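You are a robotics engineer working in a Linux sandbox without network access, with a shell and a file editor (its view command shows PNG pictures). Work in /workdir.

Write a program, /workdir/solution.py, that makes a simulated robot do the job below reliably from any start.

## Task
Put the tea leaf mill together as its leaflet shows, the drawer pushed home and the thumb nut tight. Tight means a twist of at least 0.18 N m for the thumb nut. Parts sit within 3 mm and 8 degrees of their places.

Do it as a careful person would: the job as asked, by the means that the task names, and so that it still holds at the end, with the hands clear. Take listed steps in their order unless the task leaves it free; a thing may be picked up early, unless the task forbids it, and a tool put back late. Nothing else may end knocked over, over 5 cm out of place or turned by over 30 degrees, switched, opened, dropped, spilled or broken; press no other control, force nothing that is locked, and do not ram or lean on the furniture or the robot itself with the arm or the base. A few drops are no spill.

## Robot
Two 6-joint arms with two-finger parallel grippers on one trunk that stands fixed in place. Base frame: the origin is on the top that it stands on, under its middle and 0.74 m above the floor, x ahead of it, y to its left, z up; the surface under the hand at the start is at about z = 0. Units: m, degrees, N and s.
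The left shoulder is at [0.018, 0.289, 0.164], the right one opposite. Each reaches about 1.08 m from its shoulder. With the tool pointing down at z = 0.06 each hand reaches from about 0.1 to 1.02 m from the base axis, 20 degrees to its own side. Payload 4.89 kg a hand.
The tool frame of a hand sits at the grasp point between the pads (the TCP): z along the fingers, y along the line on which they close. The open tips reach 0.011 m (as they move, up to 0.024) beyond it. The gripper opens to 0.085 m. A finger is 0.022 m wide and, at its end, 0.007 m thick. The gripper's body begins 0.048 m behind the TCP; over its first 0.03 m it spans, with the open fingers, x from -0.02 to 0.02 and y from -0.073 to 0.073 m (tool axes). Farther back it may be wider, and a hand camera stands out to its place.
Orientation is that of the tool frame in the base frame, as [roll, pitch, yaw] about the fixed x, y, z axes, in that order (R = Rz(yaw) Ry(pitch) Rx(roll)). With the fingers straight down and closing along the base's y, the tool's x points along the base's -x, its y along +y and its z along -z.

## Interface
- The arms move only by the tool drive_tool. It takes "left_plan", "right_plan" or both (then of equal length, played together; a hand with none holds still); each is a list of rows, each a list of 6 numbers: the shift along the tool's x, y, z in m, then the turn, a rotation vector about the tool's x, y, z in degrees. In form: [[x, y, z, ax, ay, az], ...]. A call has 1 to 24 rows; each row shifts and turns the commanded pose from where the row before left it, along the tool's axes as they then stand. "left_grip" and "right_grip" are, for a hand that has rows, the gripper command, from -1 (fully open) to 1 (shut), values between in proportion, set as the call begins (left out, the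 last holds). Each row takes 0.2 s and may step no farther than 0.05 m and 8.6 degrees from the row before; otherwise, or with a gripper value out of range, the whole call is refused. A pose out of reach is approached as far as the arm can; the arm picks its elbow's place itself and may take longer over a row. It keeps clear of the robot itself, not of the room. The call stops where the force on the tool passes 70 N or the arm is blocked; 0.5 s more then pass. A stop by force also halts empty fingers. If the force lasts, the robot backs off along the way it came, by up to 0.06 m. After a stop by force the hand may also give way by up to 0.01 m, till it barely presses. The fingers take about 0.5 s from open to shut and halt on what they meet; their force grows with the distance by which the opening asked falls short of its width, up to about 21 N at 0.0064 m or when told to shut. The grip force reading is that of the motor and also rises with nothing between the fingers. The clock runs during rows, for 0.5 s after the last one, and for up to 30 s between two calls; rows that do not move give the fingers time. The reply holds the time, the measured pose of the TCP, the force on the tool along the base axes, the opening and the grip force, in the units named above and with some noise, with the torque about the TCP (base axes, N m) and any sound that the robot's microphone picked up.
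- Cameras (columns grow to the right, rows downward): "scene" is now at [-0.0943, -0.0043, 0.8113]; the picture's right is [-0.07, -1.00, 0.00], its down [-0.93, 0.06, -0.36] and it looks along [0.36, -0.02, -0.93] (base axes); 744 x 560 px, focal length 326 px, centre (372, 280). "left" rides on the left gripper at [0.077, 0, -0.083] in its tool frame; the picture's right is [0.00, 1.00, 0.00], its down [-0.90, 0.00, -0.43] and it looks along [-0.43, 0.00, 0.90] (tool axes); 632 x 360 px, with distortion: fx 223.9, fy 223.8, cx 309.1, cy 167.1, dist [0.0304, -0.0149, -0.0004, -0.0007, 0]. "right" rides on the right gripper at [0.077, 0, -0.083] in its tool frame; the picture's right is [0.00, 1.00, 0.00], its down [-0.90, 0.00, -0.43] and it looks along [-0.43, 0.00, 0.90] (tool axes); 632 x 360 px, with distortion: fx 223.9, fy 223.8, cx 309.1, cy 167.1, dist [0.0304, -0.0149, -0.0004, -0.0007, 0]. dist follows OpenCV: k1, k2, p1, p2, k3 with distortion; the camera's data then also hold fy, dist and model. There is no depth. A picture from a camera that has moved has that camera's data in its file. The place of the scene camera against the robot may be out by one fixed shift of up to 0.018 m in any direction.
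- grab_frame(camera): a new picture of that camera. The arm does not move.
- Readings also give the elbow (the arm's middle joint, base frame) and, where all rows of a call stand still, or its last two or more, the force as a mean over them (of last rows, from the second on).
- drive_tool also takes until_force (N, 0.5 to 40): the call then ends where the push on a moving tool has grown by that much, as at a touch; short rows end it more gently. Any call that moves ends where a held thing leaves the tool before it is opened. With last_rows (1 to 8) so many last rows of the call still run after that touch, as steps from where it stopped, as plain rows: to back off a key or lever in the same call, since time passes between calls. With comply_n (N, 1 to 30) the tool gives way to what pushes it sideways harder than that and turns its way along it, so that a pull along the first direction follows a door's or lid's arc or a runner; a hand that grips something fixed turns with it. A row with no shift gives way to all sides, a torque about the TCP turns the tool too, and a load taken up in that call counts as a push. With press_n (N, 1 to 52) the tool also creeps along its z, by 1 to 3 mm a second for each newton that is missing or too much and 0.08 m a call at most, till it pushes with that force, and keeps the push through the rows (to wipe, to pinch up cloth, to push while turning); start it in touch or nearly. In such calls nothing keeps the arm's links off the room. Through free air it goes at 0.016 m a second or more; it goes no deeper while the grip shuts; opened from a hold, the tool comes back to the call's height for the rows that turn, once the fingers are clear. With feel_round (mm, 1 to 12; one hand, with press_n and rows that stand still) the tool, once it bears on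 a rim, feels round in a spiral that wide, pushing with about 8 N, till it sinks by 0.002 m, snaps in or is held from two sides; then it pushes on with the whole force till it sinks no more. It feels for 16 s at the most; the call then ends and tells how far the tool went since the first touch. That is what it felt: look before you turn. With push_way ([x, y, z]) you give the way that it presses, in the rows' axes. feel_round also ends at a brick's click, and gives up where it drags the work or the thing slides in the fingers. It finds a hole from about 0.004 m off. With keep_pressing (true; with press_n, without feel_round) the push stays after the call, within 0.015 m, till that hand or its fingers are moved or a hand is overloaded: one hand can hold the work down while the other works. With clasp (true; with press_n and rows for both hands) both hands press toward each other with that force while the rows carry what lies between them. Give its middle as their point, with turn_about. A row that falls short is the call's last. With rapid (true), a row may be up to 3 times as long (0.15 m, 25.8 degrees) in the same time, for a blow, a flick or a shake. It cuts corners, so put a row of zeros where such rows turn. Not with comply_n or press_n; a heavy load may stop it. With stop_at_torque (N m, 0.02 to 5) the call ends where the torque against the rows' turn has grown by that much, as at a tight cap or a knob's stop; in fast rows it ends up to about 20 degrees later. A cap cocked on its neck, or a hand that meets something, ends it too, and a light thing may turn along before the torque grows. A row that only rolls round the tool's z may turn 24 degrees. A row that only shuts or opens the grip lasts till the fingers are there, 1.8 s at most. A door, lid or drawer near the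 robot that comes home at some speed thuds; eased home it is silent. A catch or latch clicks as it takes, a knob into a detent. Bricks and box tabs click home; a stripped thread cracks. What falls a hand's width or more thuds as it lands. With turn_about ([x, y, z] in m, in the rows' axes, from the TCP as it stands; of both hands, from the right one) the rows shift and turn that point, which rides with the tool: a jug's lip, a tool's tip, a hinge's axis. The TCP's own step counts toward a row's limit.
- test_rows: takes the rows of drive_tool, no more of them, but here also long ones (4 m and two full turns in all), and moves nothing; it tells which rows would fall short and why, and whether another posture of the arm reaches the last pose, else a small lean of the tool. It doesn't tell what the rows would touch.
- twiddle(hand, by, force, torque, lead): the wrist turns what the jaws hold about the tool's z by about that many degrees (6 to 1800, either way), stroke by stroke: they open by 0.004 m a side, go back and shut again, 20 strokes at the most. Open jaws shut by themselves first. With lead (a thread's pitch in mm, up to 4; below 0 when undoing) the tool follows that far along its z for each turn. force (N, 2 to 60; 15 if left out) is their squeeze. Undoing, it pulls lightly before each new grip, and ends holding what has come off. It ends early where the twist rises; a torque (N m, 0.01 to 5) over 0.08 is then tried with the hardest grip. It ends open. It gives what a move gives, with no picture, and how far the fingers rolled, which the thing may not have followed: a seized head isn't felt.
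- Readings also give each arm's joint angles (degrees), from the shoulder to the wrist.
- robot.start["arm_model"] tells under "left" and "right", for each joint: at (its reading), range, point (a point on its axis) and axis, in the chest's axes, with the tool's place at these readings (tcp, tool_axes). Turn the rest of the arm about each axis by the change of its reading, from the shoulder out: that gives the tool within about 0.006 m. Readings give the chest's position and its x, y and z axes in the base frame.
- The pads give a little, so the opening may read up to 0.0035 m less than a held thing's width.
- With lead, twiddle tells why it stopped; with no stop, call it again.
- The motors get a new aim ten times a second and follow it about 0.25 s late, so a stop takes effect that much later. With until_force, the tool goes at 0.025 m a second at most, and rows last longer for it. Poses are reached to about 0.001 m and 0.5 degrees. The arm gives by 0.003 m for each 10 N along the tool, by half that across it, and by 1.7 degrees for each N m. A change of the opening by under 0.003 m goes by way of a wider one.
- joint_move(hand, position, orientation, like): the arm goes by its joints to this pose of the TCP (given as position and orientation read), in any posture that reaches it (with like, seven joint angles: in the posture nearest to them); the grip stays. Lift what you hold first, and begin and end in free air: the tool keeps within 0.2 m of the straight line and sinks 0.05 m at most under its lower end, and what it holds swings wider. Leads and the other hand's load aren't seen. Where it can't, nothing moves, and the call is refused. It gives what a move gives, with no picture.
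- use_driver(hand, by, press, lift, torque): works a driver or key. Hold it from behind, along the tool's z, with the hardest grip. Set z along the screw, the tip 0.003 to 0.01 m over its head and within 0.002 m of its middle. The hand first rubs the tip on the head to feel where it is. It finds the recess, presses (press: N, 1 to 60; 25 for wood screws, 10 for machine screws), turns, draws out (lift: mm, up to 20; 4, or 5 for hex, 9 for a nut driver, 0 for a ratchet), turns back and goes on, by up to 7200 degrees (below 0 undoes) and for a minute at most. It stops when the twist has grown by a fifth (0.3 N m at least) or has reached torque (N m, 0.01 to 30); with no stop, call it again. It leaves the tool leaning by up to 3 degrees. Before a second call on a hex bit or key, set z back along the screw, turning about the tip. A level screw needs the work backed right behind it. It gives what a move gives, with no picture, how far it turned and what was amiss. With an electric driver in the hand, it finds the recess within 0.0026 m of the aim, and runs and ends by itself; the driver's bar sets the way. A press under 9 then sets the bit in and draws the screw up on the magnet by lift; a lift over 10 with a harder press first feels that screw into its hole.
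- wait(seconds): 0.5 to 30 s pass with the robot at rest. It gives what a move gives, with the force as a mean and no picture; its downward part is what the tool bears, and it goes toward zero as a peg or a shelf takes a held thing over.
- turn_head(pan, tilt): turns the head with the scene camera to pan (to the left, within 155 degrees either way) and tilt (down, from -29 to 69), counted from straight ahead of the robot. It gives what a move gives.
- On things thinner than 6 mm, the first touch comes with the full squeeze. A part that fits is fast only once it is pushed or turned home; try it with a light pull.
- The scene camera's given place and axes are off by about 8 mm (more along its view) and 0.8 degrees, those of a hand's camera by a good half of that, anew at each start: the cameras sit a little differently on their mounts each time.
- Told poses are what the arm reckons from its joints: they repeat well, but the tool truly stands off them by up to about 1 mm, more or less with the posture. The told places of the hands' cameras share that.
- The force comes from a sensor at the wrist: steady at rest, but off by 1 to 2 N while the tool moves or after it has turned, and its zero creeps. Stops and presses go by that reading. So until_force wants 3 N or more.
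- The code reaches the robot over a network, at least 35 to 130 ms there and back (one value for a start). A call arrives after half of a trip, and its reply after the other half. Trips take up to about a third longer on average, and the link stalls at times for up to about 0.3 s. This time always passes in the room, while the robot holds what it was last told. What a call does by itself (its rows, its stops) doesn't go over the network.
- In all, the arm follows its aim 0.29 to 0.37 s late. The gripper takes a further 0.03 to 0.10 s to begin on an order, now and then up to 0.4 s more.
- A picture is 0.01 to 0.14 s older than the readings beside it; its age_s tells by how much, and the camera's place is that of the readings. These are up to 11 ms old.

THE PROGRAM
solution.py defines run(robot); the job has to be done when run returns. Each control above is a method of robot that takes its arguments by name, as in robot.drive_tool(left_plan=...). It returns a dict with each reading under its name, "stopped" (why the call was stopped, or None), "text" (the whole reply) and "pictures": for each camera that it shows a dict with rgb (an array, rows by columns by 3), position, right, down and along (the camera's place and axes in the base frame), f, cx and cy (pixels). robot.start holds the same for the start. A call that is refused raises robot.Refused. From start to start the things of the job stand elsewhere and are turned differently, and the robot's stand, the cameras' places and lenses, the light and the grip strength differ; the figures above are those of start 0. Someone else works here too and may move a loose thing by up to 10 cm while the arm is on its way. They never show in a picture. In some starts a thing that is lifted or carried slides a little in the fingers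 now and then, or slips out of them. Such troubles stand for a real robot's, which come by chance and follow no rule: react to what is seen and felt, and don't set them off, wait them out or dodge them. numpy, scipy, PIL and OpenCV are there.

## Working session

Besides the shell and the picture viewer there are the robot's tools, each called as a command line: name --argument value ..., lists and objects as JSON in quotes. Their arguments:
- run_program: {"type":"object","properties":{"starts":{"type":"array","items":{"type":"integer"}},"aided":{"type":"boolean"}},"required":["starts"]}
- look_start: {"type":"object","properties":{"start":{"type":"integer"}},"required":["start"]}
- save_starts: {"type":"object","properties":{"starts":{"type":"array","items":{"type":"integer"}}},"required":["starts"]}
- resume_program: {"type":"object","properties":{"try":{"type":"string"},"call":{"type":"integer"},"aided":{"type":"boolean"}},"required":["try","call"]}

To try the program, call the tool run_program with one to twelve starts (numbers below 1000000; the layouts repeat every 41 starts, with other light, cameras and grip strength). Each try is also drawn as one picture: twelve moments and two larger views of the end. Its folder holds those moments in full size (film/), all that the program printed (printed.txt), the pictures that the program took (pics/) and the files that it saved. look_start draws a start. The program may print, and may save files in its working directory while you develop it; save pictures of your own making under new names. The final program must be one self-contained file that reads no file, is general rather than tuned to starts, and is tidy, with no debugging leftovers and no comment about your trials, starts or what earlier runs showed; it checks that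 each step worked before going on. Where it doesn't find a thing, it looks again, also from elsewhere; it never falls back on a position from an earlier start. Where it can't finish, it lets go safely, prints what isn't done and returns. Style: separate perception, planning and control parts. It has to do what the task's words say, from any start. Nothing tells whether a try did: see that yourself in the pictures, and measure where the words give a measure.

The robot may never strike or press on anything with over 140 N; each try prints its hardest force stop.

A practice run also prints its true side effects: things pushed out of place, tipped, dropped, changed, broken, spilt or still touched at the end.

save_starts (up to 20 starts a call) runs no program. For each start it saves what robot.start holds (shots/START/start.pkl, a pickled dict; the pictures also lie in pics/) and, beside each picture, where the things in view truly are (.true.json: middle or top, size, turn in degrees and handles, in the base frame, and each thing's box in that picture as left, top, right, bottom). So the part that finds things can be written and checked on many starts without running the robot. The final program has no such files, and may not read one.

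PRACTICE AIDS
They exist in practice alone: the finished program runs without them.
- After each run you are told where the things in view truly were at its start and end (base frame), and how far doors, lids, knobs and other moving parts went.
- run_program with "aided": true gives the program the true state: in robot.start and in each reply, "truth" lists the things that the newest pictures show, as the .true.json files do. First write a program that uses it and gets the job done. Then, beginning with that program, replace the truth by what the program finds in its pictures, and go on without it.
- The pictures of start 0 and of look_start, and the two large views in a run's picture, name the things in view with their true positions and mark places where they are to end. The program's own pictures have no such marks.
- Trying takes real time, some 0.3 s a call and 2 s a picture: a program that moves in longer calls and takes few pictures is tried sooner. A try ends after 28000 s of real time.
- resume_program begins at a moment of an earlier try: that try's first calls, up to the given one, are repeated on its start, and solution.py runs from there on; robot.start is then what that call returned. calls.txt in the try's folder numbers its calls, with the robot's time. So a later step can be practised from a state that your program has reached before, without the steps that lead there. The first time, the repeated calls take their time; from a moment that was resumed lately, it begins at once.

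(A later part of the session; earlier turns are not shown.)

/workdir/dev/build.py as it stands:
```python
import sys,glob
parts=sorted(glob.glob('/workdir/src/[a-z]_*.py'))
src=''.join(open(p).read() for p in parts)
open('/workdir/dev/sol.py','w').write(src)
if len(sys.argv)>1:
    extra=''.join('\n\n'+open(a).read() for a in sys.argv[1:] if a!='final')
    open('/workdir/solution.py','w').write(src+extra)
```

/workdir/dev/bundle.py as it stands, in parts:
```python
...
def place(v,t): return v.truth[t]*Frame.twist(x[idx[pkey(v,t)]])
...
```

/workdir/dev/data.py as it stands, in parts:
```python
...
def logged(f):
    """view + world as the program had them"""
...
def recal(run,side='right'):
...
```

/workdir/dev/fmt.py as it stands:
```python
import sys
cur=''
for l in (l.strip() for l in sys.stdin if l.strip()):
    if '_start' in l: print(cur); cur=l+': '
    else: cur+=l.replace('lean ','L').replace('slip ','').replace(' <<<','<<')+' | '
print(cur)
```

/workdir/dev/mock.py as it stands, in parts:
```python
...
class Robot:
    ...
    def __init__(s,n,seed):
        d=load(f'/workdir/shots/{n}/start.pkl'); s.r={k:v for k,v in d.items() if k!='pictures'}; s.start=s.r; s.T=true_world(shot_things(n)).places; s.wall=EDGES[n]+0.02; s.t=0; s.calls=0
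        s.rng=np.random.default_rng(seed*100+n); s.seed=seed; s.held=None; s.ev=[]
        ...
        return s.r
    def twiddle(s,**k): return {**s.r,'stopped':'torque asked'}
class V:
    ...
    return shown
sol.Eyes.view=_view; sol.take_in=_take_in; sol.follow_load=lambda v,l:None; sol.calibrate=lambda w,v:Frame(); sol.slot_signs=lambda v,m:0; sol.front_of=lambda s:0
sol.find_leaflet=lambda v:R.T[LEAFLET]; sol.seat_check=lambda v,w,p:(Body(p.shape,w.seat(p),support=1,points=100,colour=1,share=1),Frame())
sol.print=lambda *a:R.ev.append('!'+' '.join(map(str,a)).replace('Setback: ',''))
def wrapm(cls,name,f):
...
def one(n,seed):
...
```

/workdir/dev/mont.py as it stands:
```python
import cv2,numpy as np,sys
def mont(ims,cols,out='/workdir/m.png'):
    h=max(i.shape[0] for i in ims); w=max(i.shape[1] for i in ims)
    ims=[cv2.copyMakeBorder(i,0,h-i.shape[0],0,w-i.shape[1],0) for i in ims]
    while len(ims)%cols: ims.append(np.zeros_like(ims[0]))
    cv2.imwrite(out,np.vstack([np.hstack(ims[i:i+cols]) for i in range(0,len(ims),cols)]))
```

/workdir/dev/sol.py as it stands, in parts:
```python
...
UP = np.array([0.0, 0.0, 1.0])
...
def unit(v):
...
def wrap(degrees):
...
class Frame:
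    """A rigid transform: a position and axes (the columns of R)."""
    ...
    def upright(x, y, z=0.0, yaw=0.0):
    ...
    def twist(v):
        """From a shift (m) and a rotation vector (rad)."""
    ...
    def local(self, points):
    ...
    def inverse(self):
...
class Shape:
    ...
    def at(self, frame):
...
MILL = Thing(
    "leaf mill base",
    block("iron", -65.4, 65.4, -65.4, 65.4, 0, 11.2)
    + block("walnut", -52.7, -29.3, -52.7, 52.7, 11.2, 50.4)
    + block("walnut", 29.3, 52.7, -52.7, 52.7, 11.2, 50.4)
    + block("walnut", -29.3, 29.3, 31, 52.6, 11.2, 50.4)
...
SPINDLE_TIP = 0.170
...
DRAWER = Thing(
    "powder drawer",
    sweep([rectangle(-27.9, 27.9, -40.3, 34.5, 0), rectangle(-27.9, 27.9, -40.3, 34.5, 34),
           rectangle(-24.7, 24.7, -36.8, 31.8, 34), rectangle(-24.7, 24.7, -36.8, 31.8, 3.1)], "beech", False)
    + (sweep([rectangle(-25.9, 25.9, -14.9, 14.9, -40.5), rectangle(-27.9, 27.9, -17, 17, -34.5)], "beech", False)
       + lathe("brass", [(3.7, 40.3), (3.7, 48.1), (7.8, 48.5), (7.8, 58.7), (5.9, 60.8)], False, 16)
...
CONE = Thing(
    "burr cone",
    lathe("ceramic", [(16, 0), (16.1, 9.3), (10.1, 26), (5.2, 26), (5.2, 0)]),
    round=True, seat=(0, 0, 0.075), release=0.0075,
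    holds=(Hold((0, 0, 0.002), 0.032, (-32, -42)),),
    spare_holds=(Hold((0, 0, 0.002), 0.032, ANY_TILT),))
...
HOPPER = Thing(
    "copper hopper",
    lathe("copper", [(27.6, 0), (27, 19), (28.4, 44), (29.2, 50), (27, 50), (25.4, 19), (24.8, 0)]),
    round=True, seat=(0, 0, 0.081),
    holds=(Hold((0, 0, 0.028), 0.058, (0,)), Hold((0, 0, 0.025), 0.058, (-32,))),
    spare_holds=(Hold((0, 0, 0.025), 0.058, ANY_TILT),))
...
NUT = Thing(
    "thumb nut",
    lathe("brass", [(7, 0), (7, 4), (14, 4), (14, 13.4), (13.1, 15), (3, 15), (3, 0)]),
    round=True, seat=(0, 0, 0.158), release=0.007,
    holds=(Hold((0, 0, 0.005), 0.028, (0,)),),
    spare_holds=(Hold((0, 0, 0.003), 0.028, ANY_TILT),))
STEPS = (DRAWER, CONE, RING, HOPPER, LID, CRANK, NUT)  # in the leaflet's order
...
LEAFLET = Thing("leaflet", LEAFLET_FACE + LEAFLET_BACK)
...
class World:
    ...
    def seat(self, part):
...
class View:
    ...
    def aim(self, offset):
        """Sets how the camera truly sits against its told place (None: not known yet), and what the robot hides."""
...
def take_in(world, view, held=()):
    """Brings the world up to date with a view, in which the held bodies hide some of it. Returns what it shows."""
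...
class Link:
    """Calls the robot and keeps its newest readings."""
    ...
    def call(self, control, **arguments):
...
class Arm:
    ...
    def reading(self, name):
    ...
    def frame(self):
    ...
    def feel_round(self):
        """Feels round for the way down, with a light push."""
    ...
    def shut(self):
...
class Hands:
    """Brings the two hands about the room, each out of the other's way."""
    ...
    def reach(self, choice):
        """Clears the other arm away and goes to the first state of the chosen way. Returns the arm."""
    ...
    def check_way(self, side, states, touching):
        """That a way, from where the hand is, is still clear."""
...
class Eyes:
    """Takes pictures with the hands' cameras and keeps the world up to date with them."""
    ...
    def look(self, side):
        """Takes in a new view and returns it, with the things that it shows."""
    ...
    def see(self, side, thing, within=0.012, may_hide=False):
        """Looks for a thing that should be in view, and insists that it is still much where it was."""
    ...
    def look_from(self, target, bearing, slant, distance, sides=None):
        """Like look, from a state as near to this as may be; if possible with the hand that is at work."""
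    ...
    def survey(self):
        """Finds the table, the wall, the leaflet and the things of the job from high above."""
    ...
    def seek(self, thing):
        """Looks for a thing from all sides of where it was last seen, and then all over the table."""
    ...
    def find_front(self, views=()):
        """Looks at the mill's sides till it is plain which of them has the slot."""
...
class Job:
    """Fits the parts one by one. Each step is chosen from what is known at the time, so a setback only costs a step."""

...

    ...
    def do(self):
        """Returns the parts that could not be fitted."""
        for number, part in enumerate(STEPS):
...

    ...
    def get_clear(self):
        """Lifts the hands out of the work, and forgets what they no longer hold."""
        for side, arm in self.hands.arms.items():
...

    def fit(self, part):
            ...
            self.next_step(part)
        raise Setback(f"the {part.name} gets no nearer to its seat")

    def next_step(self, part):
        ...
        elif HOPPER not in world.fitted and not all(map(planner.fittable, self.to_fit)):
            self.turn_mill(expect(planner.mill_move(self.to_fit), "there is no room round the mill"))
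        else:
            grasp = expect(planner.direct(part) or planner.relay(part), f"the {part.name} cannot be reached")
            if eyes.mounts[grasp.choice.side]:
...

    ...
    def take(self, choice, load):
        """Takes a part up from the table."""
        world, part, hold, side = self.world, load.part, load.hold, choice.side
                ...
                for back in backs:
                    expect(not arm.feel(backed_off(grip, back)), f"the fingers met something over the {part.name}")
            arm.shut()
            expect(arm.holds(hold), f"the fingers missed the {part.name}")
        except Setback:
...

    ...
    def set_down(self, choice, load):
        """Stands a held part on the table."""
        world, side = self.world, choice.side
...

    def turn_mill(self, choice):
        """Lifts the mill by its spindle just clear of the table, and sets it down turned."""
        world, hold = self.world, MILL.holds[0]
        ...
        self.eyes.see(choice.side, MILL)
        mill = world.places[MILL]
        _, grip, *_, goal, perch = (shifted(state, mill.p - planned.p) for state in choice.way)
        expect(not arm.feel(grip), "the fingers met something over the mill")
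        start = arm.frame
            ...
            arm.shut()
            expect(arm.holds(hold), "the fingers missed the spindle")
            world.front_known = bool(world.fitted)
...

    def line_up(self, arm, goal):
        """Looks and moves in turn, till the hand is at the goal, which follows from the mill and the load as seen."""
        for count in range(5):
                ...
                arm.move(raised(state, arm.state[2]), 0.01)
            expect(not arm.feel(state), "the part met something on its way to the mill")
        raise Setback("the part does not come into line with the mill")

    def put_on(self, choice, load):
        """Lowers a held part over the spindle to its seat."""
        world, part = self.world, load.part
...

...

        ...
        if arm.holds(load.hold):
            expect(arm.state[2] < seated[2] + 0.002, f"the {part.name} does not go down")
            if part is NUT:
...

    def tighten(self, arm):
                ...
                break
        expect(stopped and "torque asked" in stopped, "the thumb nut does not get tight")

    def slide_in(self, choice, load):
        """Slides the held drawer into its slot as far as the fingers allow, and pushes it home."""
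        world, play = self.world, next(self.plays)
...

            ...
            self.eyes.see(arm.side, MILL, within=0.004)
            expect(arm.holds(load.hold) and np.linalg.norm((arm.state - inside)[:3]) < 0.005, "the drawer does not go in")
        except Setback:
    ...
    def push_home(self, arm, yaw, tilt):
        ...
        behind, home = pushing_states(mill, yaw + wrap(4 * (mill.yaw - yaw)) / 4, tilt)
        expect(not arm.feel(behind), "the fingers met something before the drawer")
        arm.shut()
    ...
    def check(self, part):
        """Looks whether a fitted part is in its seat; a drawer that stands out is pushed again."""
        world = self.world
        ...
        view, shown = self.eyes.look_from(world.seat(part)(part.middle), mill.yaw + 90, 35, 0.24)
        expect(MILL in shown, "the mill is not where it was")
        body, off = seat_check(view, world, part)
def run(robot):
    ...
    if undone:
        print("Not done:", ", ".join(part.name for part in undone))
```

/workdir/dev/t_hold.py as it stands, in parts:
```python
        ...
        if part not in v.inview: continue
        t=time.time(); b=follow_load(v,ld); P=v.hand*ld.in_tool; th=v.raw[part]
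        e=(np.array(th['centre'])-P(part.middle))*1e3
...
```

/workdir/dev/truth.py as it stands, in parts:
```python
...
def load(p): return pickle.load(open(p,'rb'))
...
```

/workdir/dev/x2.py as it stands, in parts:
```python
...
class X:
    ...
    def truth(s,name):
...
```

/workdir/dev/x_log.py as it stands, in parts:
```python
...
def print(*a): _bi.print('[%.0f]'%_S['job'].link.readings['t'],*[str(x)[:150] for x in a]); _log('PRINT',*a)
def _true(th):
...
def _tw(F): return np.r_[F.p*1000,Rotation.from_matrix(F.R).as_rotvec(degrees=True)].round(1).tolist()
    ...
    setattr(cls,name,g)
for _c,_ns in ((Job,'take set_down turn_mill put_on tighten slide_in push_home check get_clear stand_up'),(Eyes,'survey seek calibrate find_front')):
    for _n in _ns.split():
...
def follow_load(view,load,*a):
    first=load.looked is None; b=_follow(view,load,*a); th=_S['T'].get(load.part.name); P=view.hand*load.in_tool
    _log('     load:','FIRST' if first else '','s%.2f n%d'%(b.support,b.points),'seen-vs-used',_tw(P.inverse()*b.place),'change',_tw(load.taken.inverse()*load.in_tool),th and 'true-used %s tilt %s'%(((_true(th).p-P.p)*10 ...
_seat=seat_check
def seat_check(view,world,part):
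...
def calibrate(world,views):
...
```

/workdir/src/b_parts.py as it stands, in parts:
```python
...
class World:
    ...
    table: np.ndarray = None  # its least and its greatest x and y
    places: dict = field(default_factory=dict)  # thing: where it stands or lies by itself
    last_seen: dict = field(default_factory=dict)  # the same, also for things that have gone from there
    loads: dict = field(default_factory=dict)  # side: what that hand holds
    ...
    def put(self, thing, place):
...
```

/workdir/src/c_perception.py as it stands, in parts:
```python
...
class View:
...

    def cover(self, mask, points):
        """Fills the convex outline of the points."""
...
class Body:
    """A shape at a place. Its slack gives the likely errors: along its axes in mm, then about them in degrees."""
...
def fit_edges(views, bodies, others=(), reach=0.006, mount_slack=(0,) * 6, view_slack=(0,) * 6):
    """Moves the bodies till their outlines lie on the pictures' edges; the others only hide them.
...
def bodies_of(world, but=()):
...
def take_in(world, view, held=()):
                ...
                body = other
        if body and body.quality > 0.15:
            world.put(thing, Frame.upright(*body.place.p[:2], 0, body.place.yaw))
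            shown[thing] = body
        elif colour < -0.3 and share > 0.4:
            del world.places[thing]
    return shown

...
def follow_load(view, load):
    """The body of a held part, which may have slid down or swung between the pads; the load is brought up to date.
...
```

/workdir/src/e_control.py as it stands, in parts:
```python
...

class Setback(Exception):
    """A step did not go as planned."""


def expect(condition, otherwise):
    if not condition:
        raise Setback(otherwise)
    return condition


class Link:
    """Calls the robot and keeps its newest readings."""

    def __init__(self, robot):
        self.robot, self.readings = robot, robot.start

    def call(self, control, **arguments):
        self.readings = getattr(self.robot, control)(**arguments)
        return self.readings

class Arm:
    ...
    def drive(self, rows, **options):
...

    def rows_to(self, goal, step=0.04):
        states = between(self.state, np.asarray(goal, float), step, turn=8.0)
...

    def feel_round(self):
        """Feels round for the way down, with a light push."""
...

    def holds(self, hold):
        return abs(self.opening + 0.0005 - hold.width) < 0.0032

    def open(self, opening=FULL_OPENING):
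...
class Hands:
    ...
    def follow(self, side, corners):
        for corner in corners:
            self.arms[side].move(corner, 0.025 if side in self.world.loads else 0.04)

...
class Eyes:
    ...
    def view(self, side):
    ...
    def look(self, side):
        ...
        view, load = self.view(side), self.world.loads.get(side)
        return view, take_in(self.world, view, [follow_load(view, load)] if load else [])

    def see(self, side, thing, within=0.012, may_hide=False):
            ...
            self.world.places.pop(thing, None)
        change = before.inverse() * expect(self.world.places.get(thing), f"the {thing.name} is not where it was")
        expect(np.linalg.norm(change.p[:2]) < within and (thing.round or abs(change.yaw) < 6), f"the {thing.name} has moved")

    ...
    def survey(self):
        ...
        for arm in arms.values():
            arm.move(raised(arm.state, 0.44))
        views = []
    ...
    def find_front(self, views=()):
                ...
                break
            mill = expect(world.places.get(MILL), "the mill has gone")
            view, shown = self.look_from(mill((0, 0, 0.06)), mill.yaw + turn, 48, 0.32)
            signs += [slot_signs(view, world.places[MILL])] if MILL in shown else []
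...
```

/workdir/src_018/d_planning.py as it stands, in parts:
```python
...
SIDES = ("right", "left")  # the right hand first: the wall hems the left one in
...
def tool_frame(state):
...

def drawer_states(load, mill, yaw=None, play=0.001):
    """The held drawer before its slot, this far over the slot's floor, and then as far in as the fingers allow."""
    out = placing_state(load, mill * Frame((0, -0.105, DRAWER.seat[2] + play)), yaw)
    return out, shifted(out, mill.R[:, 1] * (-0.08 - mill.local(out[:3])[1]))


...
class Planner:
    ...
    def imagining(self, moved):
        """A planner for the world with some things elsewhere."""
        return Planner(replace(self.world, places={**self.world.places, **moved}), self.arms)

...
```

```bash
cd /workdir; cat > dev/t_err.py <<'E'
from data import *
import sys
for r in [x for a in sys.argv[1:] for x in sorted(glob.glob(a))]:
    M=recal(r); E={}
    if M is None: print(r,'no cal'); continue
    for f in sorted(glob.glob(r+'/v*.pkl')):
        d=load(f)
        if not d['mount'] or d['side']!='right' or d['load']: continue
        v,W=logged(f); v.aim(M)
        for t,b in take_in(W,v).items():
            if t in v.truth:
                s=b.place(t.middle)-v.frame.p; E.setdefault(t is MILL,[]).append([*(b.place.p-v.truth[t].p)[:2]*1e3,np.degrees(np.arccos(-unit(s)[2])),np.linalg.norm(s),b.share])
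    for k,e in E.items():
        e=np.array(e); good=e[:,2]<50
        print(r,'mill' if k else 'parts',len(e),'mean',e[good,:2].mean(0).round(1),'sd',e[good,:2].std(0).round(1),'| large:',[x.round(1).tolist() for x in e if np.hypot(*x[:2])>2.5][:8])
E
python3 dev/t_err.py 'runs/018*' 'runs/017*'
```

```text
runs/018_start13 mill 5 mean [-0.5 -0.2] sd [0.3 0.5] | large: []
runs/018_start13 parts 17 mean [ 0.5 -0. ] sd [0.5 0.5] | large: [[4.2, 2.6, 68.6, 0.7, 0.9]]
runs/018_start17 mill 21 mean [-0.2  0.2] sd [0.3 0.5] | large: [[-0.2, 4.1, 70.6, 0.2, 0.6], [-1.3, 5.1, 72.4, 0.3, 0.6], [-1.3, 5.3, 72.4, 0.2, 0.6]]
runs/018_start17 parts 58 mean [ 0.2 -0. ] sd [0.6 0.7] | large: []
runs/018_start26 mill 1 mean [-0.1 -0.1] sd [0. 0.] | large: []
runs/018_start26 parts 5 mean [0.2 0.8] sd [0.2 0.1] | large: []
runs/018_start8 mill 5 mean [-0.3 -1.8] sd [0. 0.] | large: []
runs/018_start8 parts 41 mean [ 0.3 -0.1] sd [0.7 0.6] | large: [[1.7, 2.1, 55.0, 0.6, 0.3], [3.3, -0.1, 49.4, 0.3, 0.3]]
runs/017_start0 mill 4 mean [-1.   0.1] sd [0.5 0.1] | large: []
runs/017_start0 parts 16 mean [0.4 0. ] sd [0.9 1. ] | large: [[0.8, 3.0, 58.2, 0.5, 1.0]]
runs/017_start17 parts 17 mean [ 0.8 -0. ] sd [0.8 0.9] | large: []
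runs/017_start17 mill 3 mean [ 0.1 -1.2] sd [0.  0.4] | large: []
runs/017_start25 mill 1 mean [nan nan] sd [nan nan] | large: []
runs/017_start25 parts 5 mean [2.  0.9] sd [0.4 0.3] | large: [[1.6, 2.4, 57.4, 0.6, 1.0], [2.6, 0.7, 41.3, 0.4, 1.0]]/workdir/dev/t_err.py:15: RuntimeWarning: Mean of empty slice.
  print(r,'mill' if k else 'parts',len(e),'mean',e[good,:2].mean(0).round(1),'sd',e[good,:2].std(0).round(1),'| large:',[x.round(1).tolist() for x in e if np.hypot(*x[:2])>2.5][:8])
numpy/_core/_methods.py:136: RuntimeWarning: invalid value encountered in divide
  ret = um.true_divide(
numpy/_core/_methods.py:222: RuntimeWarning: Degrees of freedom <= 0 for slice
  ret = _var(a, axis=axis, dtype=dtype, out=out, ddof=ddof,
numpy/_core/_methods.py:180: RuntimeWarning: invalid value encountered in divide
  arrmean = um.true_divide(arrmean, div, out=arrmean,
numpy/_core/_methods.py:211: RuntimeWarning: invalid value encountered in divide
  ret = um.true_divide(
```

```bash
cd /workdir; diff -r src_018 src | grep -c '^[<>]'; grep -n "def first_sight" -A32 src/c_perception.py; grep -n "class Load" -B1 -A24 src/b_parts.py
```

```text
70
453:def first_sight(view, load):
454-    """How a part that has just been gripped seems to sit in the hand."""
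455-    slack = (3, 3, 3, 2, 2, 0 if load.part.round else 1)
456-    (body,), _ = fit_edges([view], [Body(load.part.shape, view.hand * load.in_tool, slack)], reach=0.004)
457-    return view.hand.inverse() * body.place
458-
459-
460-def follow_load(view, load):
461-    """The body of a held part, which may have slid down or swung between the pads; the load is brought up to date.
462-
463-    Only the change since the first view counts, so the errors of the camera and of the shape drop out.
464-    """
465-    load.looked = load.looked or first_sight(view, load)
466-    pads = view.hand * load.pads
467-    shape = load.part.shape.at(load.pads.inverse() * load.slip * load.looked)
468-    guesses = [(0, 0), *itertools.product((0.002, 0.005), (0, 4, -4)), (0.009, 0)]
469-    bodies = [fit_edges([view], [Body(shape, pads * Frame.twist((0, 0, -slide, 0, np.radians(swing), 0)),
470-                                      (0.3, 0, 4, 0, 4, 0))], reach=0.003)[0][0] for slide, swing in guesses]
471-    body = max(bodies, key=lambda body: body.support + 0.04 * (body is bodies[0]))
472-    if body.support > 0.55:
473-        load.slip = view.hand.inverse() * body.place * load.pads.inverse() * load.slip
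474-    return Body(load.part.shape, view.hand * load.slip * load.looked, support=body.support, points=body.points)
475-
476-
477-def seat_check(view, world, part):
478-    """The body of a fitted part, free to stand out the way it went in, and its place against its seat."""
479-    rest = mill_shape(tuple(other for other in world.fitted if other is not part))
480-    slack = (0.3, 15, 0.3, 0, 0, 0) if part is DRAWER else (0.3, 0.3, 8, 0, 0, 0) if part.round else (0.3, 0.3, 8, 0, 5, 5)
481-    (mill, body), _ = fit_edges([view], [Body(rest, world.places[MILL], (2, 2, 0, 0, 0, 1)),
482-                                         Body(part.shape, world.seat(part), slack)], reach=0.005)
483-    return body, (mill.place * Frame(part.seat)).inverse() * body.place
140-@dataclass
141:class Load:
142-    """A part in a hand. Its frames are given in the tool frame."""
143-
144-    part: Thing
145-    hold: Hold
146-    taken: Frame  # how it sat in the hand when the fingers shut
147-    for_fitting: bool = True  # else it is to be set down again
148-    looked: Frame = None  # how it then seemed to sit, to the camera
149-    slip: Frame = Frame()  # how it has moved since
150-
151-    @property
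152-    def in_tool(self):
153-        return self.slip * self.taken
154-
155-    @property
156-    def pads(self):
157-        """Where the pads bear on it, with y from pad to pad and z along the part's own."""
158-        up = unit(self.in_tool.R[:, 2] * (1, 0, 1))
159-        return Frame((0, 0, tip_reach(self.hold.width) - 0.008), np.column_stack([np.cross((0, 1, 0), up), (0, 1, 0), up]))
160-
161-
162-@dataclass
163-class World:
164-    """What is known of the room. Places are frames in the robot's base frame."""
165-
```

```bash
cd /workdir; python3 - <<'E'
def sub(p,pairs):
    s=open(p).read()
    for a,b in pairs:
        assert s.count(a)==1,(p,a,s.count(a))
        s=s.replace(a,b)
    open(p,'w').write(s)
def cut(p,a,b,new):
    s=open(p).read(); i=s.index(a); j=s.index(b,i) if b else len(s); open(p,'w').write(s[:i]+new+s[j:])

sub('src/b_parts.py',[('''@dataclass
class World:''','''class Setback(Exception):
    """A step did not go as planned."""


def expect(condition, otherwise):
    if not condition:
        raise Setback(otherwise)
    return condition


class Places(dict):
    """By thing: where it stands or lies by itself."""

    def __missing__(self, thing):
        raise Setback(f"the {thing.name} is not where it was")


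@dataclass
class World:'''),
('''    places: dict = field(default_factory=dict)  # thing: where it stands or lies by itself
''','''    places: Places = field(default_factory=Places)
'''),
('''    slip: Frame = Frame()  # how it has moved since
''','''    slip: Frame = Frame()  # how it has moved since
    misses: int = 0  # how often it has failed to go in

    @property
    def spoilt(self):
        """Whether it had better be set down and taken anew."""
        change = self.pads.inverse() * self.slip * self.pads
        return self.misses > 1 or change.p[2] < -0.008 or change.lean > 12
''')])
cut('src/e_control.py','class Setback','class Link','')
cut('src/e_control.py','    def rows_to','    def feel_round','''    def go(self, goals, step, **options):
        """Goes through the states in straight lines. Returns why it was stopped, or None."""
        way = np.array([self.state, *goals], float)
        states = np.vstack([way[0], *(between(a, b, step, turn=8.0)[1:] for a, b in zip(way, way[1:]))])
        last = states[max(len(states) - 2, 0)] - way[-1]
        length = max(np.linalg.norm(last[:3]), np.linalg.norm(last[3:]) / 400)
        if length > 1.5 * self.LAST_STEP:
            states = np.insert(states, -1, way[-1] + last * self.LAST_STEP / length, axis=0)
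        for start in range(1, len(states), self.MAX_ROWS):
            frames = [self.frame, *map(tool_frame, states[start:start + self.MAX_ROWS])]
            steps = [a.inverse() * b for a, b in zip(frames, frames[1:])]
            rows = [[*map(float, s.p), *map(float, Rotation.from_matrix(s.R).as_rotvec(degrees=True))] for s in steps]
            stopped = self.drive(rows, **options)["stopped"]
            if stopped:
                return stopped
        return None

    def move(self, *goals, step=0.025):
        """Goes through the states in free air."""
        stopped = self.go(goals, step)
        expect(not stopped, stopped)
        miss = self.state - goals[-1]
        expect(np.linalg.norm(miss[:3]) < 0.007 and np.abs(miss[3:]).max() < 2, "the arm fell short")

    def feel(self, *goals, force=5.0, **options):
        """Goes slowly through the states till it meets something; tells whether it did."""
        return bool(self.go(goals, 0.005, until_force=force, **options))

''')
sub('src/e_control.py',[('''    def holds(self, hold):
        return abs(self.opening + 0.0005 - hold.width) < 0.0032
''','''    def grips(self, hold):
        """Whether the shut fingers stand as far apart as they should."""
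        return abs(self.opening + 0.0005 - hold.width) < 0.0032

    def holds(self, hold):
        """Whether there is still something between them."""
        return self.opening > 0.3 * hold.width
'''),
("self.arms[side].move(corner, 0.025 if side in self.world.loads else 0.04)","self.arms[side].move(corner, step=0.025 if side in self.world.loads else 0.04)"),
("[follow_load(view, load)] if load else []","[follow_load(view, load, bodies_of(self.world))] if load else []"),
('''        change = before.inverse() * expect(self.world.places.get(thing), f"the {thing.name} is not where it was")
''','''        change = before.inverse() * self.world.places[thing]
'''),
('''            mill = expect(world.places.get(MILL), "the mill has gone")
''','''            mill = world.places[MILL]
'''),
("arm.move(raised(arm.state, 0.44))","arm.move(raised(arm.state, 0.44), step=0.04)")])
sub('src/d_planning.py',[("places={**self.world.places, **moved}","places=Places({**self.world.places, **moved})")])
cut('src/c_perception.py','def first_sight','def seat_check','''def follow_load(view, load, others):
    """The body of a held part, which may have slid down or swung between the pads; the load is brought up to date.

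    Only the change since the first view counts, so the errors of the camera and of the shape drop out.
    """
    def fit(shape, place, slack, reach=0.003):
        return fit_edges([view], [Body(shape, place, slack)], others, reach)[0][0]

    if not load.looked:
        slack = (3, 3, 3, 2, 2, 0 if load.part.round else 1)
        load.looked = view.hand.inverse() * fit(load.part.shape, view.hand * load.in_tool, slack, 0.004).place
    pads = view.hand * load.pads
    shape = load.part.shape.at(load.pads.inverse() * load.slip * load.looked)
    still = fit(shape, pads, (0,) * 6)
    moved = max((fit(shape, pads * Frame.twist((0, 0, -slide, 0, np.radians(swing), 0)), (0.3, 0, 4, 0, 4, 0))
                 for slide, swing in [(0, 0), *itertools.product((0.002, 0.005, 0.009), (0, 4, -4))]),
                key=lambda body: body.support)
    if moved.support > max(still.support + 0.04, 0.6):
        load.slip = view.hand.inverse() * moved.place * load.pads.inverse() * load.slip
    return Body(load.part.shape, view.hand * load.slip * load.looked, support=max(still.support, moved.support))


''')
sub('src/c_perception.py',[('''        if body and body.quality > 0.15:
            world.put(thing, Frame.upright(*body.place.p[:2], 0, body.place.yaw))
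            shown[thing] = body
''','''        if body and body.quality > 0.15:
            shown[thing] = body
            blur = view.blur(body.place(thing.middle))
            if not believed or blur < 0.004 or np.linalg.norm(body.place.p - believed.p) > 1.5 * blur:
                world.put(thing, Frame.upright(*body.place.p[:2], 0, body.place.yaw))
'''),
('''    def cover(self, mask, points):''','''    def blur(self, point):
        """How far out it may be in telling where on the table this point is, for the camera's unsteady aim."""
        sight = self.frame.p - point
        return 0.004 * np.linalg.norm(sight) ** 3 / max(sight[2], 0.01) ** 2

    def cover(self, mask, points):''')])
sub('dev/t_hold.py',[("follow_load(v,ld)","follow_load(v,ld,bodies_of(W))")])
E
python3 dev/build.py;  python3 dev/t_hold.py 'runs/018*17' 'runs/018*8' | python3 dev/fmt.py
```

```text
MOUNT runs/018_start17 [-0.6  1.1 -1.2 -0.6 -0.  -0.3]: 
018_start17 powder drawer: 011 s0.93 dz-0.0 dh-0.0 L0/0 0.0 | 012 s0.85 dz0.5 dh0.3 L0/0 0.0 | 013 s0.90 dz-0.1 dh0.6 L0/0 0.0 | 014 s0.86 dz0.1 dh0.5 L1/1 0.0 | 015 s0.85 dz0.5 dh0.5 L3/3 -0.8 | 016 s0.91 dz0.0 dh-0.2 L3/3 -2.0 | 017 s0.90 dz0.9 dh-0.6 L0/1 -2.0 | 018 s0.88 dz0.4 dh0.6 L0/1 -2.0 | 019 s0.89 dz0.1 dh-0.2 L4/5 -3.5 | 020 s0.91 dz1.1 dh-0.1 L0/1 -3.5 | 021 s0.84 dz1.5 dh-0.1 L1/1 -4.7 | 022 s0.88 dz0.7 dh0.3 L0/1 -3.3 | 023 s0.90 dz0.2 dh-0.2 L0/1 -3.3 | 024 s0.82 dz3.6 dh-0.8 L4/1 -5.0<< | 
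018_start17 burr cone: 028 s0.95 dz0.0 dh-0.0 L0/0 0.0 | 029 s0.91 dz0.2 dh-0.3 L0/0 0.0 | 030 s0.94 dz0.8 dh0.1 L0/1 0.0 | 031 s0.91 dz0.3 dh-0.5 L0/1 0.0 | 032 s0.93 dz0.8 dh0.1 L0/1 0.0 | 033 s0.93 dz0.2 dh-0.2 L0/0 0.0 | 
018_start17 burr ring: 037 s0.82 dz0.0 dh0.0 L2/0 0.8<< | 038 s0.79 dz0.3 dh0.2 L0/3 -2.8<< | 039 s0.78 dz-0.4 dh0.5 L1/3 -2.8<< | 
018_start17 copper hopper: 043 s0.99 dz-0.0 dh-0.0 L0/0 0.0 | 
018_start17 copper hopper: 047 s0.94 dz0.0 dh0.0 L0/0 0.0 | 048 s0.91 dz0.2 dh0.7 L0/0 0.0 | 049 s0.92 dz-0.2 dh-0.1 L0/0 0.0 | 050 s0.97 dz0.3 dh0.7 L33/33 0.0 | 051 s0.95 dz0.2 dh-0.3 L0/0 0.0 | 052 s0.94 dz-0.3 dh0.7 L0/0 0.0 | 053 s0.98 dz-0.3 dh1.1 L32/32 -1.4 | 054 s0.94 dz-1.2 dh0.1 L0/0 -1.4 | 055 s0.94 dz-0.8 dh-0.1 L0/0 -1.4 | 056 s0.97 dz-0.7 dh0.1 L31/32 -1.4 | 057 s0.93 dz-1.3 dh0.3 L0/0 -1.4 | 058 s0.93 dz-0.4 dh0.7 L0/0 -1.4 | 059 s0.97 dz-0.6 dh0.7 L31/32 -1.4 | 060 s0.92 dz-0.2 dh0.0 L0/0 -4.0 | 061 s0.89 dz-0.2 dh0.2 L0/0 -4.0 | 062 s0.98 dz-0.6 dh0.7 L0/0 -7.3 | 
018_start17 hopper lid: 066 s0.94 dz0.0 dh0.0 L0/0 0.0 | 067 s0.88 dz0.7 dh0.1 L0/0 0.0 | 068 s0.89 dz-0.2 dh-0.3 L1/0 0.0 | 
018_start17 mill crank: 072 s0.87 dz-0.0 dh0.0 L0/0 0.0 | 
018_start17 mill crank: 076 s0.97 dz0.0 dh-0.0 L0/0 0.0 | 
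018_start17 mill crank: 080 s0.93 dz0.0 dh0.0 L0/0 0.0 | 081 s0.82 dz-2.2 dh0.3 L3/0 0.2<< | 082 s0.85 dz-3.1 dh0.9 L1/2 0.6<< | 083 s0.91 dz-2.4 dh0.6 L1/2 0.6<< | 084 s0.91 dz-3.2 dh0.5 L1/2 0.6<< | 
018_start17 thumb nut: 088 s0.97 dz0.0 dh0.0 L0/1 0.0 | 089 s0.98 dz-0.4 dh-0.1 L0/2 0.0<< | 090 s0.93 dz-0.6 dh-0.1 L1/1 0.0 | 091 s0.98 dz-0.8 dh-0.2 L1/1 0.0 | 
MOUNT runs/018_start8 [ 0.6 -4.9  2.8  0.1 -0.1  0.3]: 
018_start8 powder drawer: 011 s0.90 dz0.0 dh0.0 L0/0 0.0 | 
018_start8 powder drawer: 015 s0.78 dz0.0 dh0.0 L0/0 0.0 | 016 s0.83 dz0.4 dh-0.6 L5/4 -1.2 | 
018_start8 powder drawer: 022 s0.89 dz-0.0 dh0.0 L0/0 0.0 | 023 s0.89 dz-0.4 dh-0.4 L2/2 -0.5 | 024 s0.87 dz0.1 dh0.3 L3/3 -0.5 | 025 s0.86 dz0.2 dh0.2 L1/1 -0.5 | 026 s0.85 dz0.7 dh0.3 L0/0 -0.5 | 027 s0.89 dz0.3 dh0.1 L3/3 -0.5 | 028 s0.86 dz0.5 dh0.1 L1/1 -0.5 | 029 s0.82 dz0.7 dh0.1 L0/1 -1.5 | 030 s0.88 dz1.2 dh0.1 L0/1 -1.5 | 031 s0.87 dz0.8 dh0.5 L0/1 -1.5 | 032 s0.83 dz1.2 dh0.1 L0/1 -1.5 | 033 s0.88 dz1.0 dh-0.2 L0/1 -1.5 | 034 s0.87 dz1.1 dh-0.5 L0/1 -1.5 | 035 s0.84 dz1.1 dh0.5 L1/0 -1.5 | 036 s0.70 dz-1.0 dh-3.5 L1/6 -13.2<< | 037 s0.81 dz3.3 dh-0.6 L10/5 -19.7<< | 038 s0.81 dz3.3 dh-0.6 L14/9 -19.7<< | 039 s0.82 dz3.8 dh0.3 L15/10 -19.7<< | 040 s0.81 dz3.6 dh0.0 L17/11 -19.7<< | 041 s0.79 dz2.8 dh-0.2 L15/9 -19.7<< | 042 s0.73 dz2.8 dh0.2 L23/18 -18.1<< | 043 s0.77 dz3.1 dh0.4 L19/15 -18.1<< | 044 s0.77 dz2.6 dh0.2 L23/18 -18.1<< | 045 s0.76 dz3.0 dh-0.1 L23/19 -18.1<< | 046 s0.75 dz2.6 dh-0.1 L23/19 -18.1<< | 047 s0.76 dz3.2 dh0.6 L23/19 -18.1<< | 048 s0.77 dz2.6 dh0.0 L23/19 -18.1<< | 
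```

```bash
cd /workdir; cat > dev/ed.py <<'E'
def sub(p,pairs):
    s=open(p).read()
    for a,b in pairs:
        assert s.count(a)==1,(p,a,s.count(a))
        s=s.replace(a,b)
    open(p,'w').write(s)
def cut(p,a,b,new):
    s=open(p).read(); i=s.index(a); j=s.index(b,i) if b else len(s); open(p,'w').write(s[:i]+new+s[j:])
E
cat > src/f_job.py <<'E'


# =============================================================================
# The job
# =============================================================================


class Job:
    """Fits the parts one by one. Each step is chosen from what is known at the time, so a setback only costs a step."""

    SETBACKS = 20  # for one part
    TIGHT = 0.25  # N m: what the nut needs, and what the wrist's reading may be out by

    def __init__(self, robot):
        self.link, self.world = Link(robot), World()
        self.hands = Hands(self.link, self.world)
        self.eyes = Eyes(self.link, self.hands, self.world)
        self.planner = self.hands.planner
        self.plays = itertools.cycle((0.001, 0.003, -0.001))  # how high over the slot's floor each try holds the drawer

    def do(self):
        """Returns the parts that could not be fitted."""
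        for number, part in enumerate(STEPS):
            if not self.persist(lambda: self.fit(part), self.SETBACKS):
                return STEPS[number:]
        return () if self.persist(lambda: self.check(DRAWER), 3) else (DRAWER,)

    def persist(self, action, tries):
        for _ in range(tries):
            try:
                self.get_clear()
                action()
                return True
            except (Setback, self.link.robot.Refused) as setback:
                print("Setback:", setback)
        return False

    def get_clear(self):
        """Lifts the hands out of the work, and forgets what they no longer hold."""
        for side, arm in self.hands.arms.items():
            load = self.world.loads.get(side)
            if load and not arm.holds(load.hold):
                del self.world.loads[side]
            if arm.state[2] < PERCH - 0.01:
                arm.feel(raised(arm.state, PERCH), force=12)

    def let_go(self):
        """Sets down whatever is still held."""
        for side, load in list(self.world.loads.items()):
            self.park(side, load)

    def fit(self, part):
        for _ in range(15):
            if part in self.world.fitted:
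                return self.check(part)
            self.next_step(part)
        raise Setback(f"the {part.name} gets no nearer to its seat")

    def next_step(self, part):
        world, eyes, planner = self.world, self.eyes, self.planner
        if LEAFLET not in world.places:
            eyes.survey()
        elif MILL not in world.places:
            eyes.seek(MILL)
        elif not eyes.mounts[SIDES[0]]:
            eyes.find_front(eyes.calibrate(SIDES[0]))
        elif not world.front_known:
            eyes.find_front()
        elif world.loads:
            (side, load), = world.loads.items()
            choice = load.for_fitting and not load.spoilt and planner.fitting(side, load)
            if choice:
                (self.slide_in if part is DRAWER else self.put_on)(choice, load)
            else:
                self.park(side, load)
        elif part not in world.places:
            eyes.seek(part)
        elif HOPPER not in world.fitted and not all(map(planner.fittable, self.to_fit)):
            self.turn_mill(expect(planner.mill_move(self.to_fit), "there is no room round the mill"))
        else:
            grasp = expect(planner.direct(part) or planner.relay(part), f"the {part.name} cannot be reached")
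            if eyes.mounts[grasp.choice.side]:
                self.take(grasp.choice, grasp.load)
            else:
                eyes.calibrate(grasp.choice.side)

    @property
    def to_fit(self):
        return [part for part in STEPS if part not in self.world.fitted]

    def take(self, choice, load):
        """Takes a part up from the table."""
        world, part, hold, side = self.world, load.part, load.hold, choice.side
        arm = self.hands.reach(choice)
        arm.open(gape(hold))
        planned, (yaw, tilt) = world.places[part], choice.way[-1][3:]
        try:
            for backs in ((0.07, 0.05), (0.0,)):
                self.eyes.see(side, part)
                place = world.places[part]
                grip = holding_state(hold, place, yaw + bool(hold.yaws) * wrap(place.yaw - planned.yaw), tilt)
                self.hands.check_way(side, [backed_off(grip, back) for back in (*backs, 0)], [part])
                met = arm.feel(*(backed_off(grip, back) for back in backs))
                expect(not met, f"the fingers met something over the {part.name}")
            arm.shut()
            if not arm.grips(hold):
                arm.open(gape(hold))
                raise Setback(f"the fingers missed the {part.name}")
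        except Setback:
            arm.feel(backed_off(arm.state, max(0.08 - arm.state[2], 0)), force=12)
            raise
        stood, centred = arm.frame.inverse() * place, tool_frame(grip).inverse() * place
        load.taken = Frame((stood.p[0], centred.p[1], stood.p[2]), centred.R)
        world.loads[side] = load
        world.places.pop(part, None)
        self.eyes.look(side)
        arm.move(backed_off(grip, 0.07), choice.way[0], step=0.02)

    def release(self, arm, load):
        arm.open(slack_grip(load.hold))
        del self.world.loads[arm.side]

    def park(self, side, load):
        """Stands a held part on the table."""
        world, name = self.world, load.part.name
        choice = expect(self.planner.parking(side, load), f"there is no room for the {name}")
        arm = self.hands.reach(choice)
        spot = tool_frame(choice.way[-1]) * load.in_tool
        self.eyes.look(side)
        down = placing_state(load, spot, choice.way[-1][3])
        self.hands.check_way(side, [down], [])
        arm.feel(shifted(down, -UP * 0.001), force=4)
        world.last_seen[load.part] = Frame.upright(*spot.p[:2], 0, spot.yaw)
        expect(arm.holds(load.hold) and arm.state[2] < down[2] + 0.012, f"the {name} did not get to the table")
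        self.release(arm, load)
        world.put(load.part, world.last_seen[load.part])
        arm.move(choice.way[0])
        self.eyes.look(side)

    def turn_mill(self, choice):
        """Lifts the mill by its spindle just clear of the table, and sets it down turned."""
        world, hold = self.world, MILL.holds[0]
        arm = self.hands.reach(choice)
        arm.open(gape(hold))
        planned = world.places[MILL]
        self.eyes.see(choice.side, MILL)
        mill = world.places[MILL]
        _, grip, *_, goal, perch = (shifted(state, mill.p - planned.p) for state in choice.way)
        expect(not arm.feel(grip), "the fingers met something over the mill")
        start = arm.frame
        try:
            arm.shut()
            expect(arm.grips(hold), "the fingers missed the spindle")
            world.front_known = bool(world.fitted)
            arm.move(shifted(grip, UP * 0.011), step=0.004)
            arm.move(shifted(goal, UP * 0.011), step=0.01)
        finally:
            arm.go([np.r_[arm.state[:2], grip[2] - 0.004, arm.state[3:]]], 0.003)
            moved = arm.frame * start.inverse() * mill
            world.put(MILL, Frame.upright(*moved.p[:2], 0, moved.yaw))
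            arm.open(gape(hold))
        arm.move(perch)
        self.eyes.look(choice.side)

    def line_up(self, arm, goal):
        """Looks and moves in turn, till the hand is at the goal, which follows from the mill and the load as seen."""
        for count in range(5):
            self.eyes.see(arm.side, MILL, may_hide=True)
            state = goal()
            miss = np.abs(state - arm.state)
            if count and miss[:3].max() < 0.002 and miss[3:].max() < 1.5:
                return
            self.hands.check_way(arm.side, [state], [MILL, *self.world.fitted])
            expect(not arm.feel(raised(state, arm.state[2]), state), "the part met something on its way to the mill")
        raise Setback("the part does not come into line with the mill")

    def put_on(self, choice, load):
        """Lowers a held part over the spindle to its seat."""
        world, part = self.world, load.part
        arm = self.hands.reach(choice)
        load.misses += 1

        def state(height):
            return shifted(placing_state(load, world.seat(part), choice.way[0][3]), UP * (height - part.seat[2]))

        def left():
            """How far it has still to go."""
            return arm.state[2] - state(part.seat[2] + part.release)[2]

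        self.line_up(arm, lambda: state(SPINDLE_TIP + 0.008))
        push = 5 if part is NUT else 12
        arm.feel(state(SPINDLE_TIP + 0.004), state(part.seat[2] + part.release - 0.0015), force=push)
        for _ in range(2):
            if arm.holds(load.hold) and left() > 0.002:
                self.eyes.look(arm.side)
            if arm.holds(load.hold) and left() > 0.002:
                arm.feel_round()
            if arm.holds(load.hold) and left() > 0.002:
                arm.feel(shifted(arm.state, -UP * (left() + 0.0015)), force=push)
        if arm.holds(load.hold):
            expect(left() < 0.003, f"the {part.name} does not go down")
            if part is NUT:
                self.tighten(arm)
        self.release(arm, load)
        world.fitted += (part,)
        arm.move(raised(arm.state, choice.way[0][2]), step=0.02)

    def tighten(self, arm):
        for _ in range(5):
            stopped = self.link.call("twiddle", hand=arm.side, by=1800, force=15, torque=self.TIGHT, lead=1.0)["stopped"]
            if stopped:
                break
        expect(stopped and "torque asked" in stopped, "the thumb nut does not get tight")

    def slide_in(self, choice, load):
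        """Slides the held drawer into its slot as far as the fingers allow, and pushes it home."""
        world, play = self.world, next(self.plays)
        arm = self.hands.reach(choice)
        load.misses += 1

        def states():
            return drawer_states(load, world.places[MILL], choice.way[0][3], play)

        self.line_up(arm, lambda: states()[0])
        mill, (out, inside) = world.places[MILL], states()
        first_depth, last_depth = mill.local([out[:3], inside[:3]])[:, 1]
        way = [at_depth(out, mill, first_depth + 0.005), at_depth(out, mill, first_depth + 0.024)]
        try:
            for depth in (first_depth + 0.024, last_depth):
                arm.feel(*way, force=10)
                self.eyes.see(arm.side, MILL, may_hide=True)
                mill = world.places[MILL]
                expect(arm.holds(load.hold) and mill.local(arm.state[:3])[1] > depth - 0.004, "the drawer does not go in")
                way = [at_depth(arm.state, mill, last_depth)]
        except Setback:
            arm.feel(at_depth(arm.state, world.last_seen[MILL], first_depth - 0.004), force=10)
            raise
        self.release(arm, load)
        world.fitted += (DRAWER,)
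        self.push_home(arm, *choice.way[0][3:])

    def push_home(self, arm, yaw, tilt):
        mill = self.world.places[MILL]
        behind, home = pushing_states(mill, yaw + wrap(4 * (mill.yaw - yaw)) / 4, tilt)
        expect(not arm.feel(behind), "the fingers met something before the drawer")
        arm.shut()
        arm.feel(shifted(home, mill.R[:, 1] * 0.002), force=3)
        clear = shifted(arm.state, -mill.R[:, 1] * 0.015)
        arm.move(clear, step=0.01)
        arm.move(raised(clear, PERCH))
        arm.open()

    def check(self, part):
        """Looks whether a fitted part is in its seat; a drawer that stands out is pushed again."""
        world = self.world
        if MILL not in world.places:
            self.eyes.seek(MILL)
        mill = world.places[MILL]
        view, shown = self.eyes.look_from(world.seat(part)(part.middle), mill.yaw + 90, 35, 0.24)
        expect(MILL in shown, "the mill is not where it was")
        body, off = seat_check(view, world, part)


def run(robot):
    job = Job(robot)
    undone = job.do()
    if undone:
        job.persist(job.let_go, 3)
        print("Not done:", ", ".join(part.name for part in undone))
E
python3 - <<'E'
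import sys; sys.path.insert(0,'dev')
from ed import *
sub('src/d_planning.py',[('''    return out, shifted(out, mill.R[:, 1] * (-0.08 - mill.local(out[:3])[1]))
''','''    return out, at_depth(out, mill, -0.08)
'''),('''def drawer_states(''','''def at_depth(state, mill, y):
    """The state shifted along the drawer's way, till the TCP has this y in the mill's frame."""
    return shifted(state, mill.R[:, 1] * (y - mill.local(state[:3])[1]))


def drawer_states(''')])
sub('dev/x_log.py',[("'take set_down turn_mill put_on tighten slide_in push_home check get_clear stand_up'","'take park turn_mill put_on tighten slide_in push_home check stand_up retake'"),
("'s%.2f n%d'%(b.support,b.points),'seen-vs-used',_tw(P.inverse()*b.place),'change',_tw(load.taken.inverse()*load.in_tool),th and 'true-used %s tilt %s'%(((_true(th).p-P.p)*1000).round(1).tolist(),th['tilt']))",
 "'s%.2f'%b.support,'slip',np.array(_tw(load.pads.inverse()*load.slip*load.pads))[[0,2,4]].tolist(),th and 'true-used %s tilt %s/%.0f'%(((np.array(th['centre'])-P(load.part.middle))*1000).round(1).tolist(),th['tilt'],P.lean))")])
sub('dev/mock.py',[("sol.follow_load=lambda v,l:None","sol.follow_load=lambda v,l,o:None"),("s.r={k:v for k,v in d.items() if k!='pictures'}","s.r=d")])
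E
python3 dev/build.py; python3 dev/mock.py 0 8 13 26 38
cat > dev/x_e4.py <<'E'
# experiment: drawer and cone insertion with offsets, with and without comply_n
def _mill(): return _true(_S['T'][MILL.name])
_slide=Job.slide_in
def _exp_slide(self,choice,load):
    if _S.get('did'): return _slide(self,choice,load)
    _S['did']=True; world=self.world; arm=self.hands.reach(choice)
    for (lat,play),opt in itertools.product(((0,1),(2,1),(0,-1),(0,3.5),(-2,-0.5)),({},{'comply_n':1.5})):
        st=lambda: shifted(drawer_states(load,world.places[MILL],choice.way[0][3],play/1e3)[0],world.places[MILL].R[:,0]*lat/1e3)
        self.line_up(arm,st); mill=world.places[MILL]; out=st(); d0=mill.local(out[:3])[1]; m0=_mill(); t0=self.link.readings['t']
        met=arm.feel(at_depth(out,mill,d0+0.005),at_depth(out,mill,d0+0.03),force=10,**opt); F=mill.R.T@arm.reading('force'); dt=self.link.readings['t']-t0
        self.eyes.look(arm.side); m1=_mill()
        print('drawer',lat,play,opt,'met',met,'went',((arm.state-out)[:3]@mill.R*1e3).round(1).tolist(),(arm.state-out)[3:].round(1).tolist(),'mill',np.array(_tw(m0.inverse()*m1))[[0,1,5]].tolist(),'F',F.round(1).tolist(),'%.1fs'%dt)
        arm.feel(at_depth(arm.state,world.places[MILL],d0-0.004),force=10)
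    return _slide(self,choice,load)
Job.slide_in=_exp_slide
_put=Job.put_on
def _exp_put(self,choice,load):
    world,part=self.world,load.part
    if part is CONE and not _S.get('did2'):
        _S['did2']=True; arm=self.hands.reach(choice)
        for (dx,dy),opt in itertools.product(((0,0),(1.2,0),(0,-2),(-2,2)),({},{'comply_n':1.5})):
            st=lambda h: shifted(placing_state(load,world.seat(part),choice.way[0][3]),np.array([dx/1e3,dy/1e3,h-part.seat[2]]))
            self.line_up(arm,lambda:st(0.178)); m0=_mill(); t0=self.link.readings['t']; g=st(0.125)
            met=arm.feel(st(0.174),g,force=12,**opt); F=arm.reading('force'); dt=self.link.readings['t']-t0
            self.eyes.look(arm.side); m1=_mill()
            print('cone',dx,dy,opt,'met',met,'short',((arm.state-g)*[1e3,1e3,1e3,1,1]).round(1).tolist(),'mill',((m1.p-m0.p)*1e3).round(1).tolist(),'F',F,'%.1fs'%dt)
            arm.feel(raised(arm.state,st(0.18)[2]),force=12)
    return _put(self,choice,load)
Job.put_on=_exp_put
E
python3 dev/build.py dev/x_log.py dev/x_e4.py
```

```text
8 t287 c113 cpu4 
13 t344 c130 cpu7 turn r -50 | drawer:l
26 t367 c132 cpu5 drawer:r relay
38 t323 c124 cpu5 turn r 80
```

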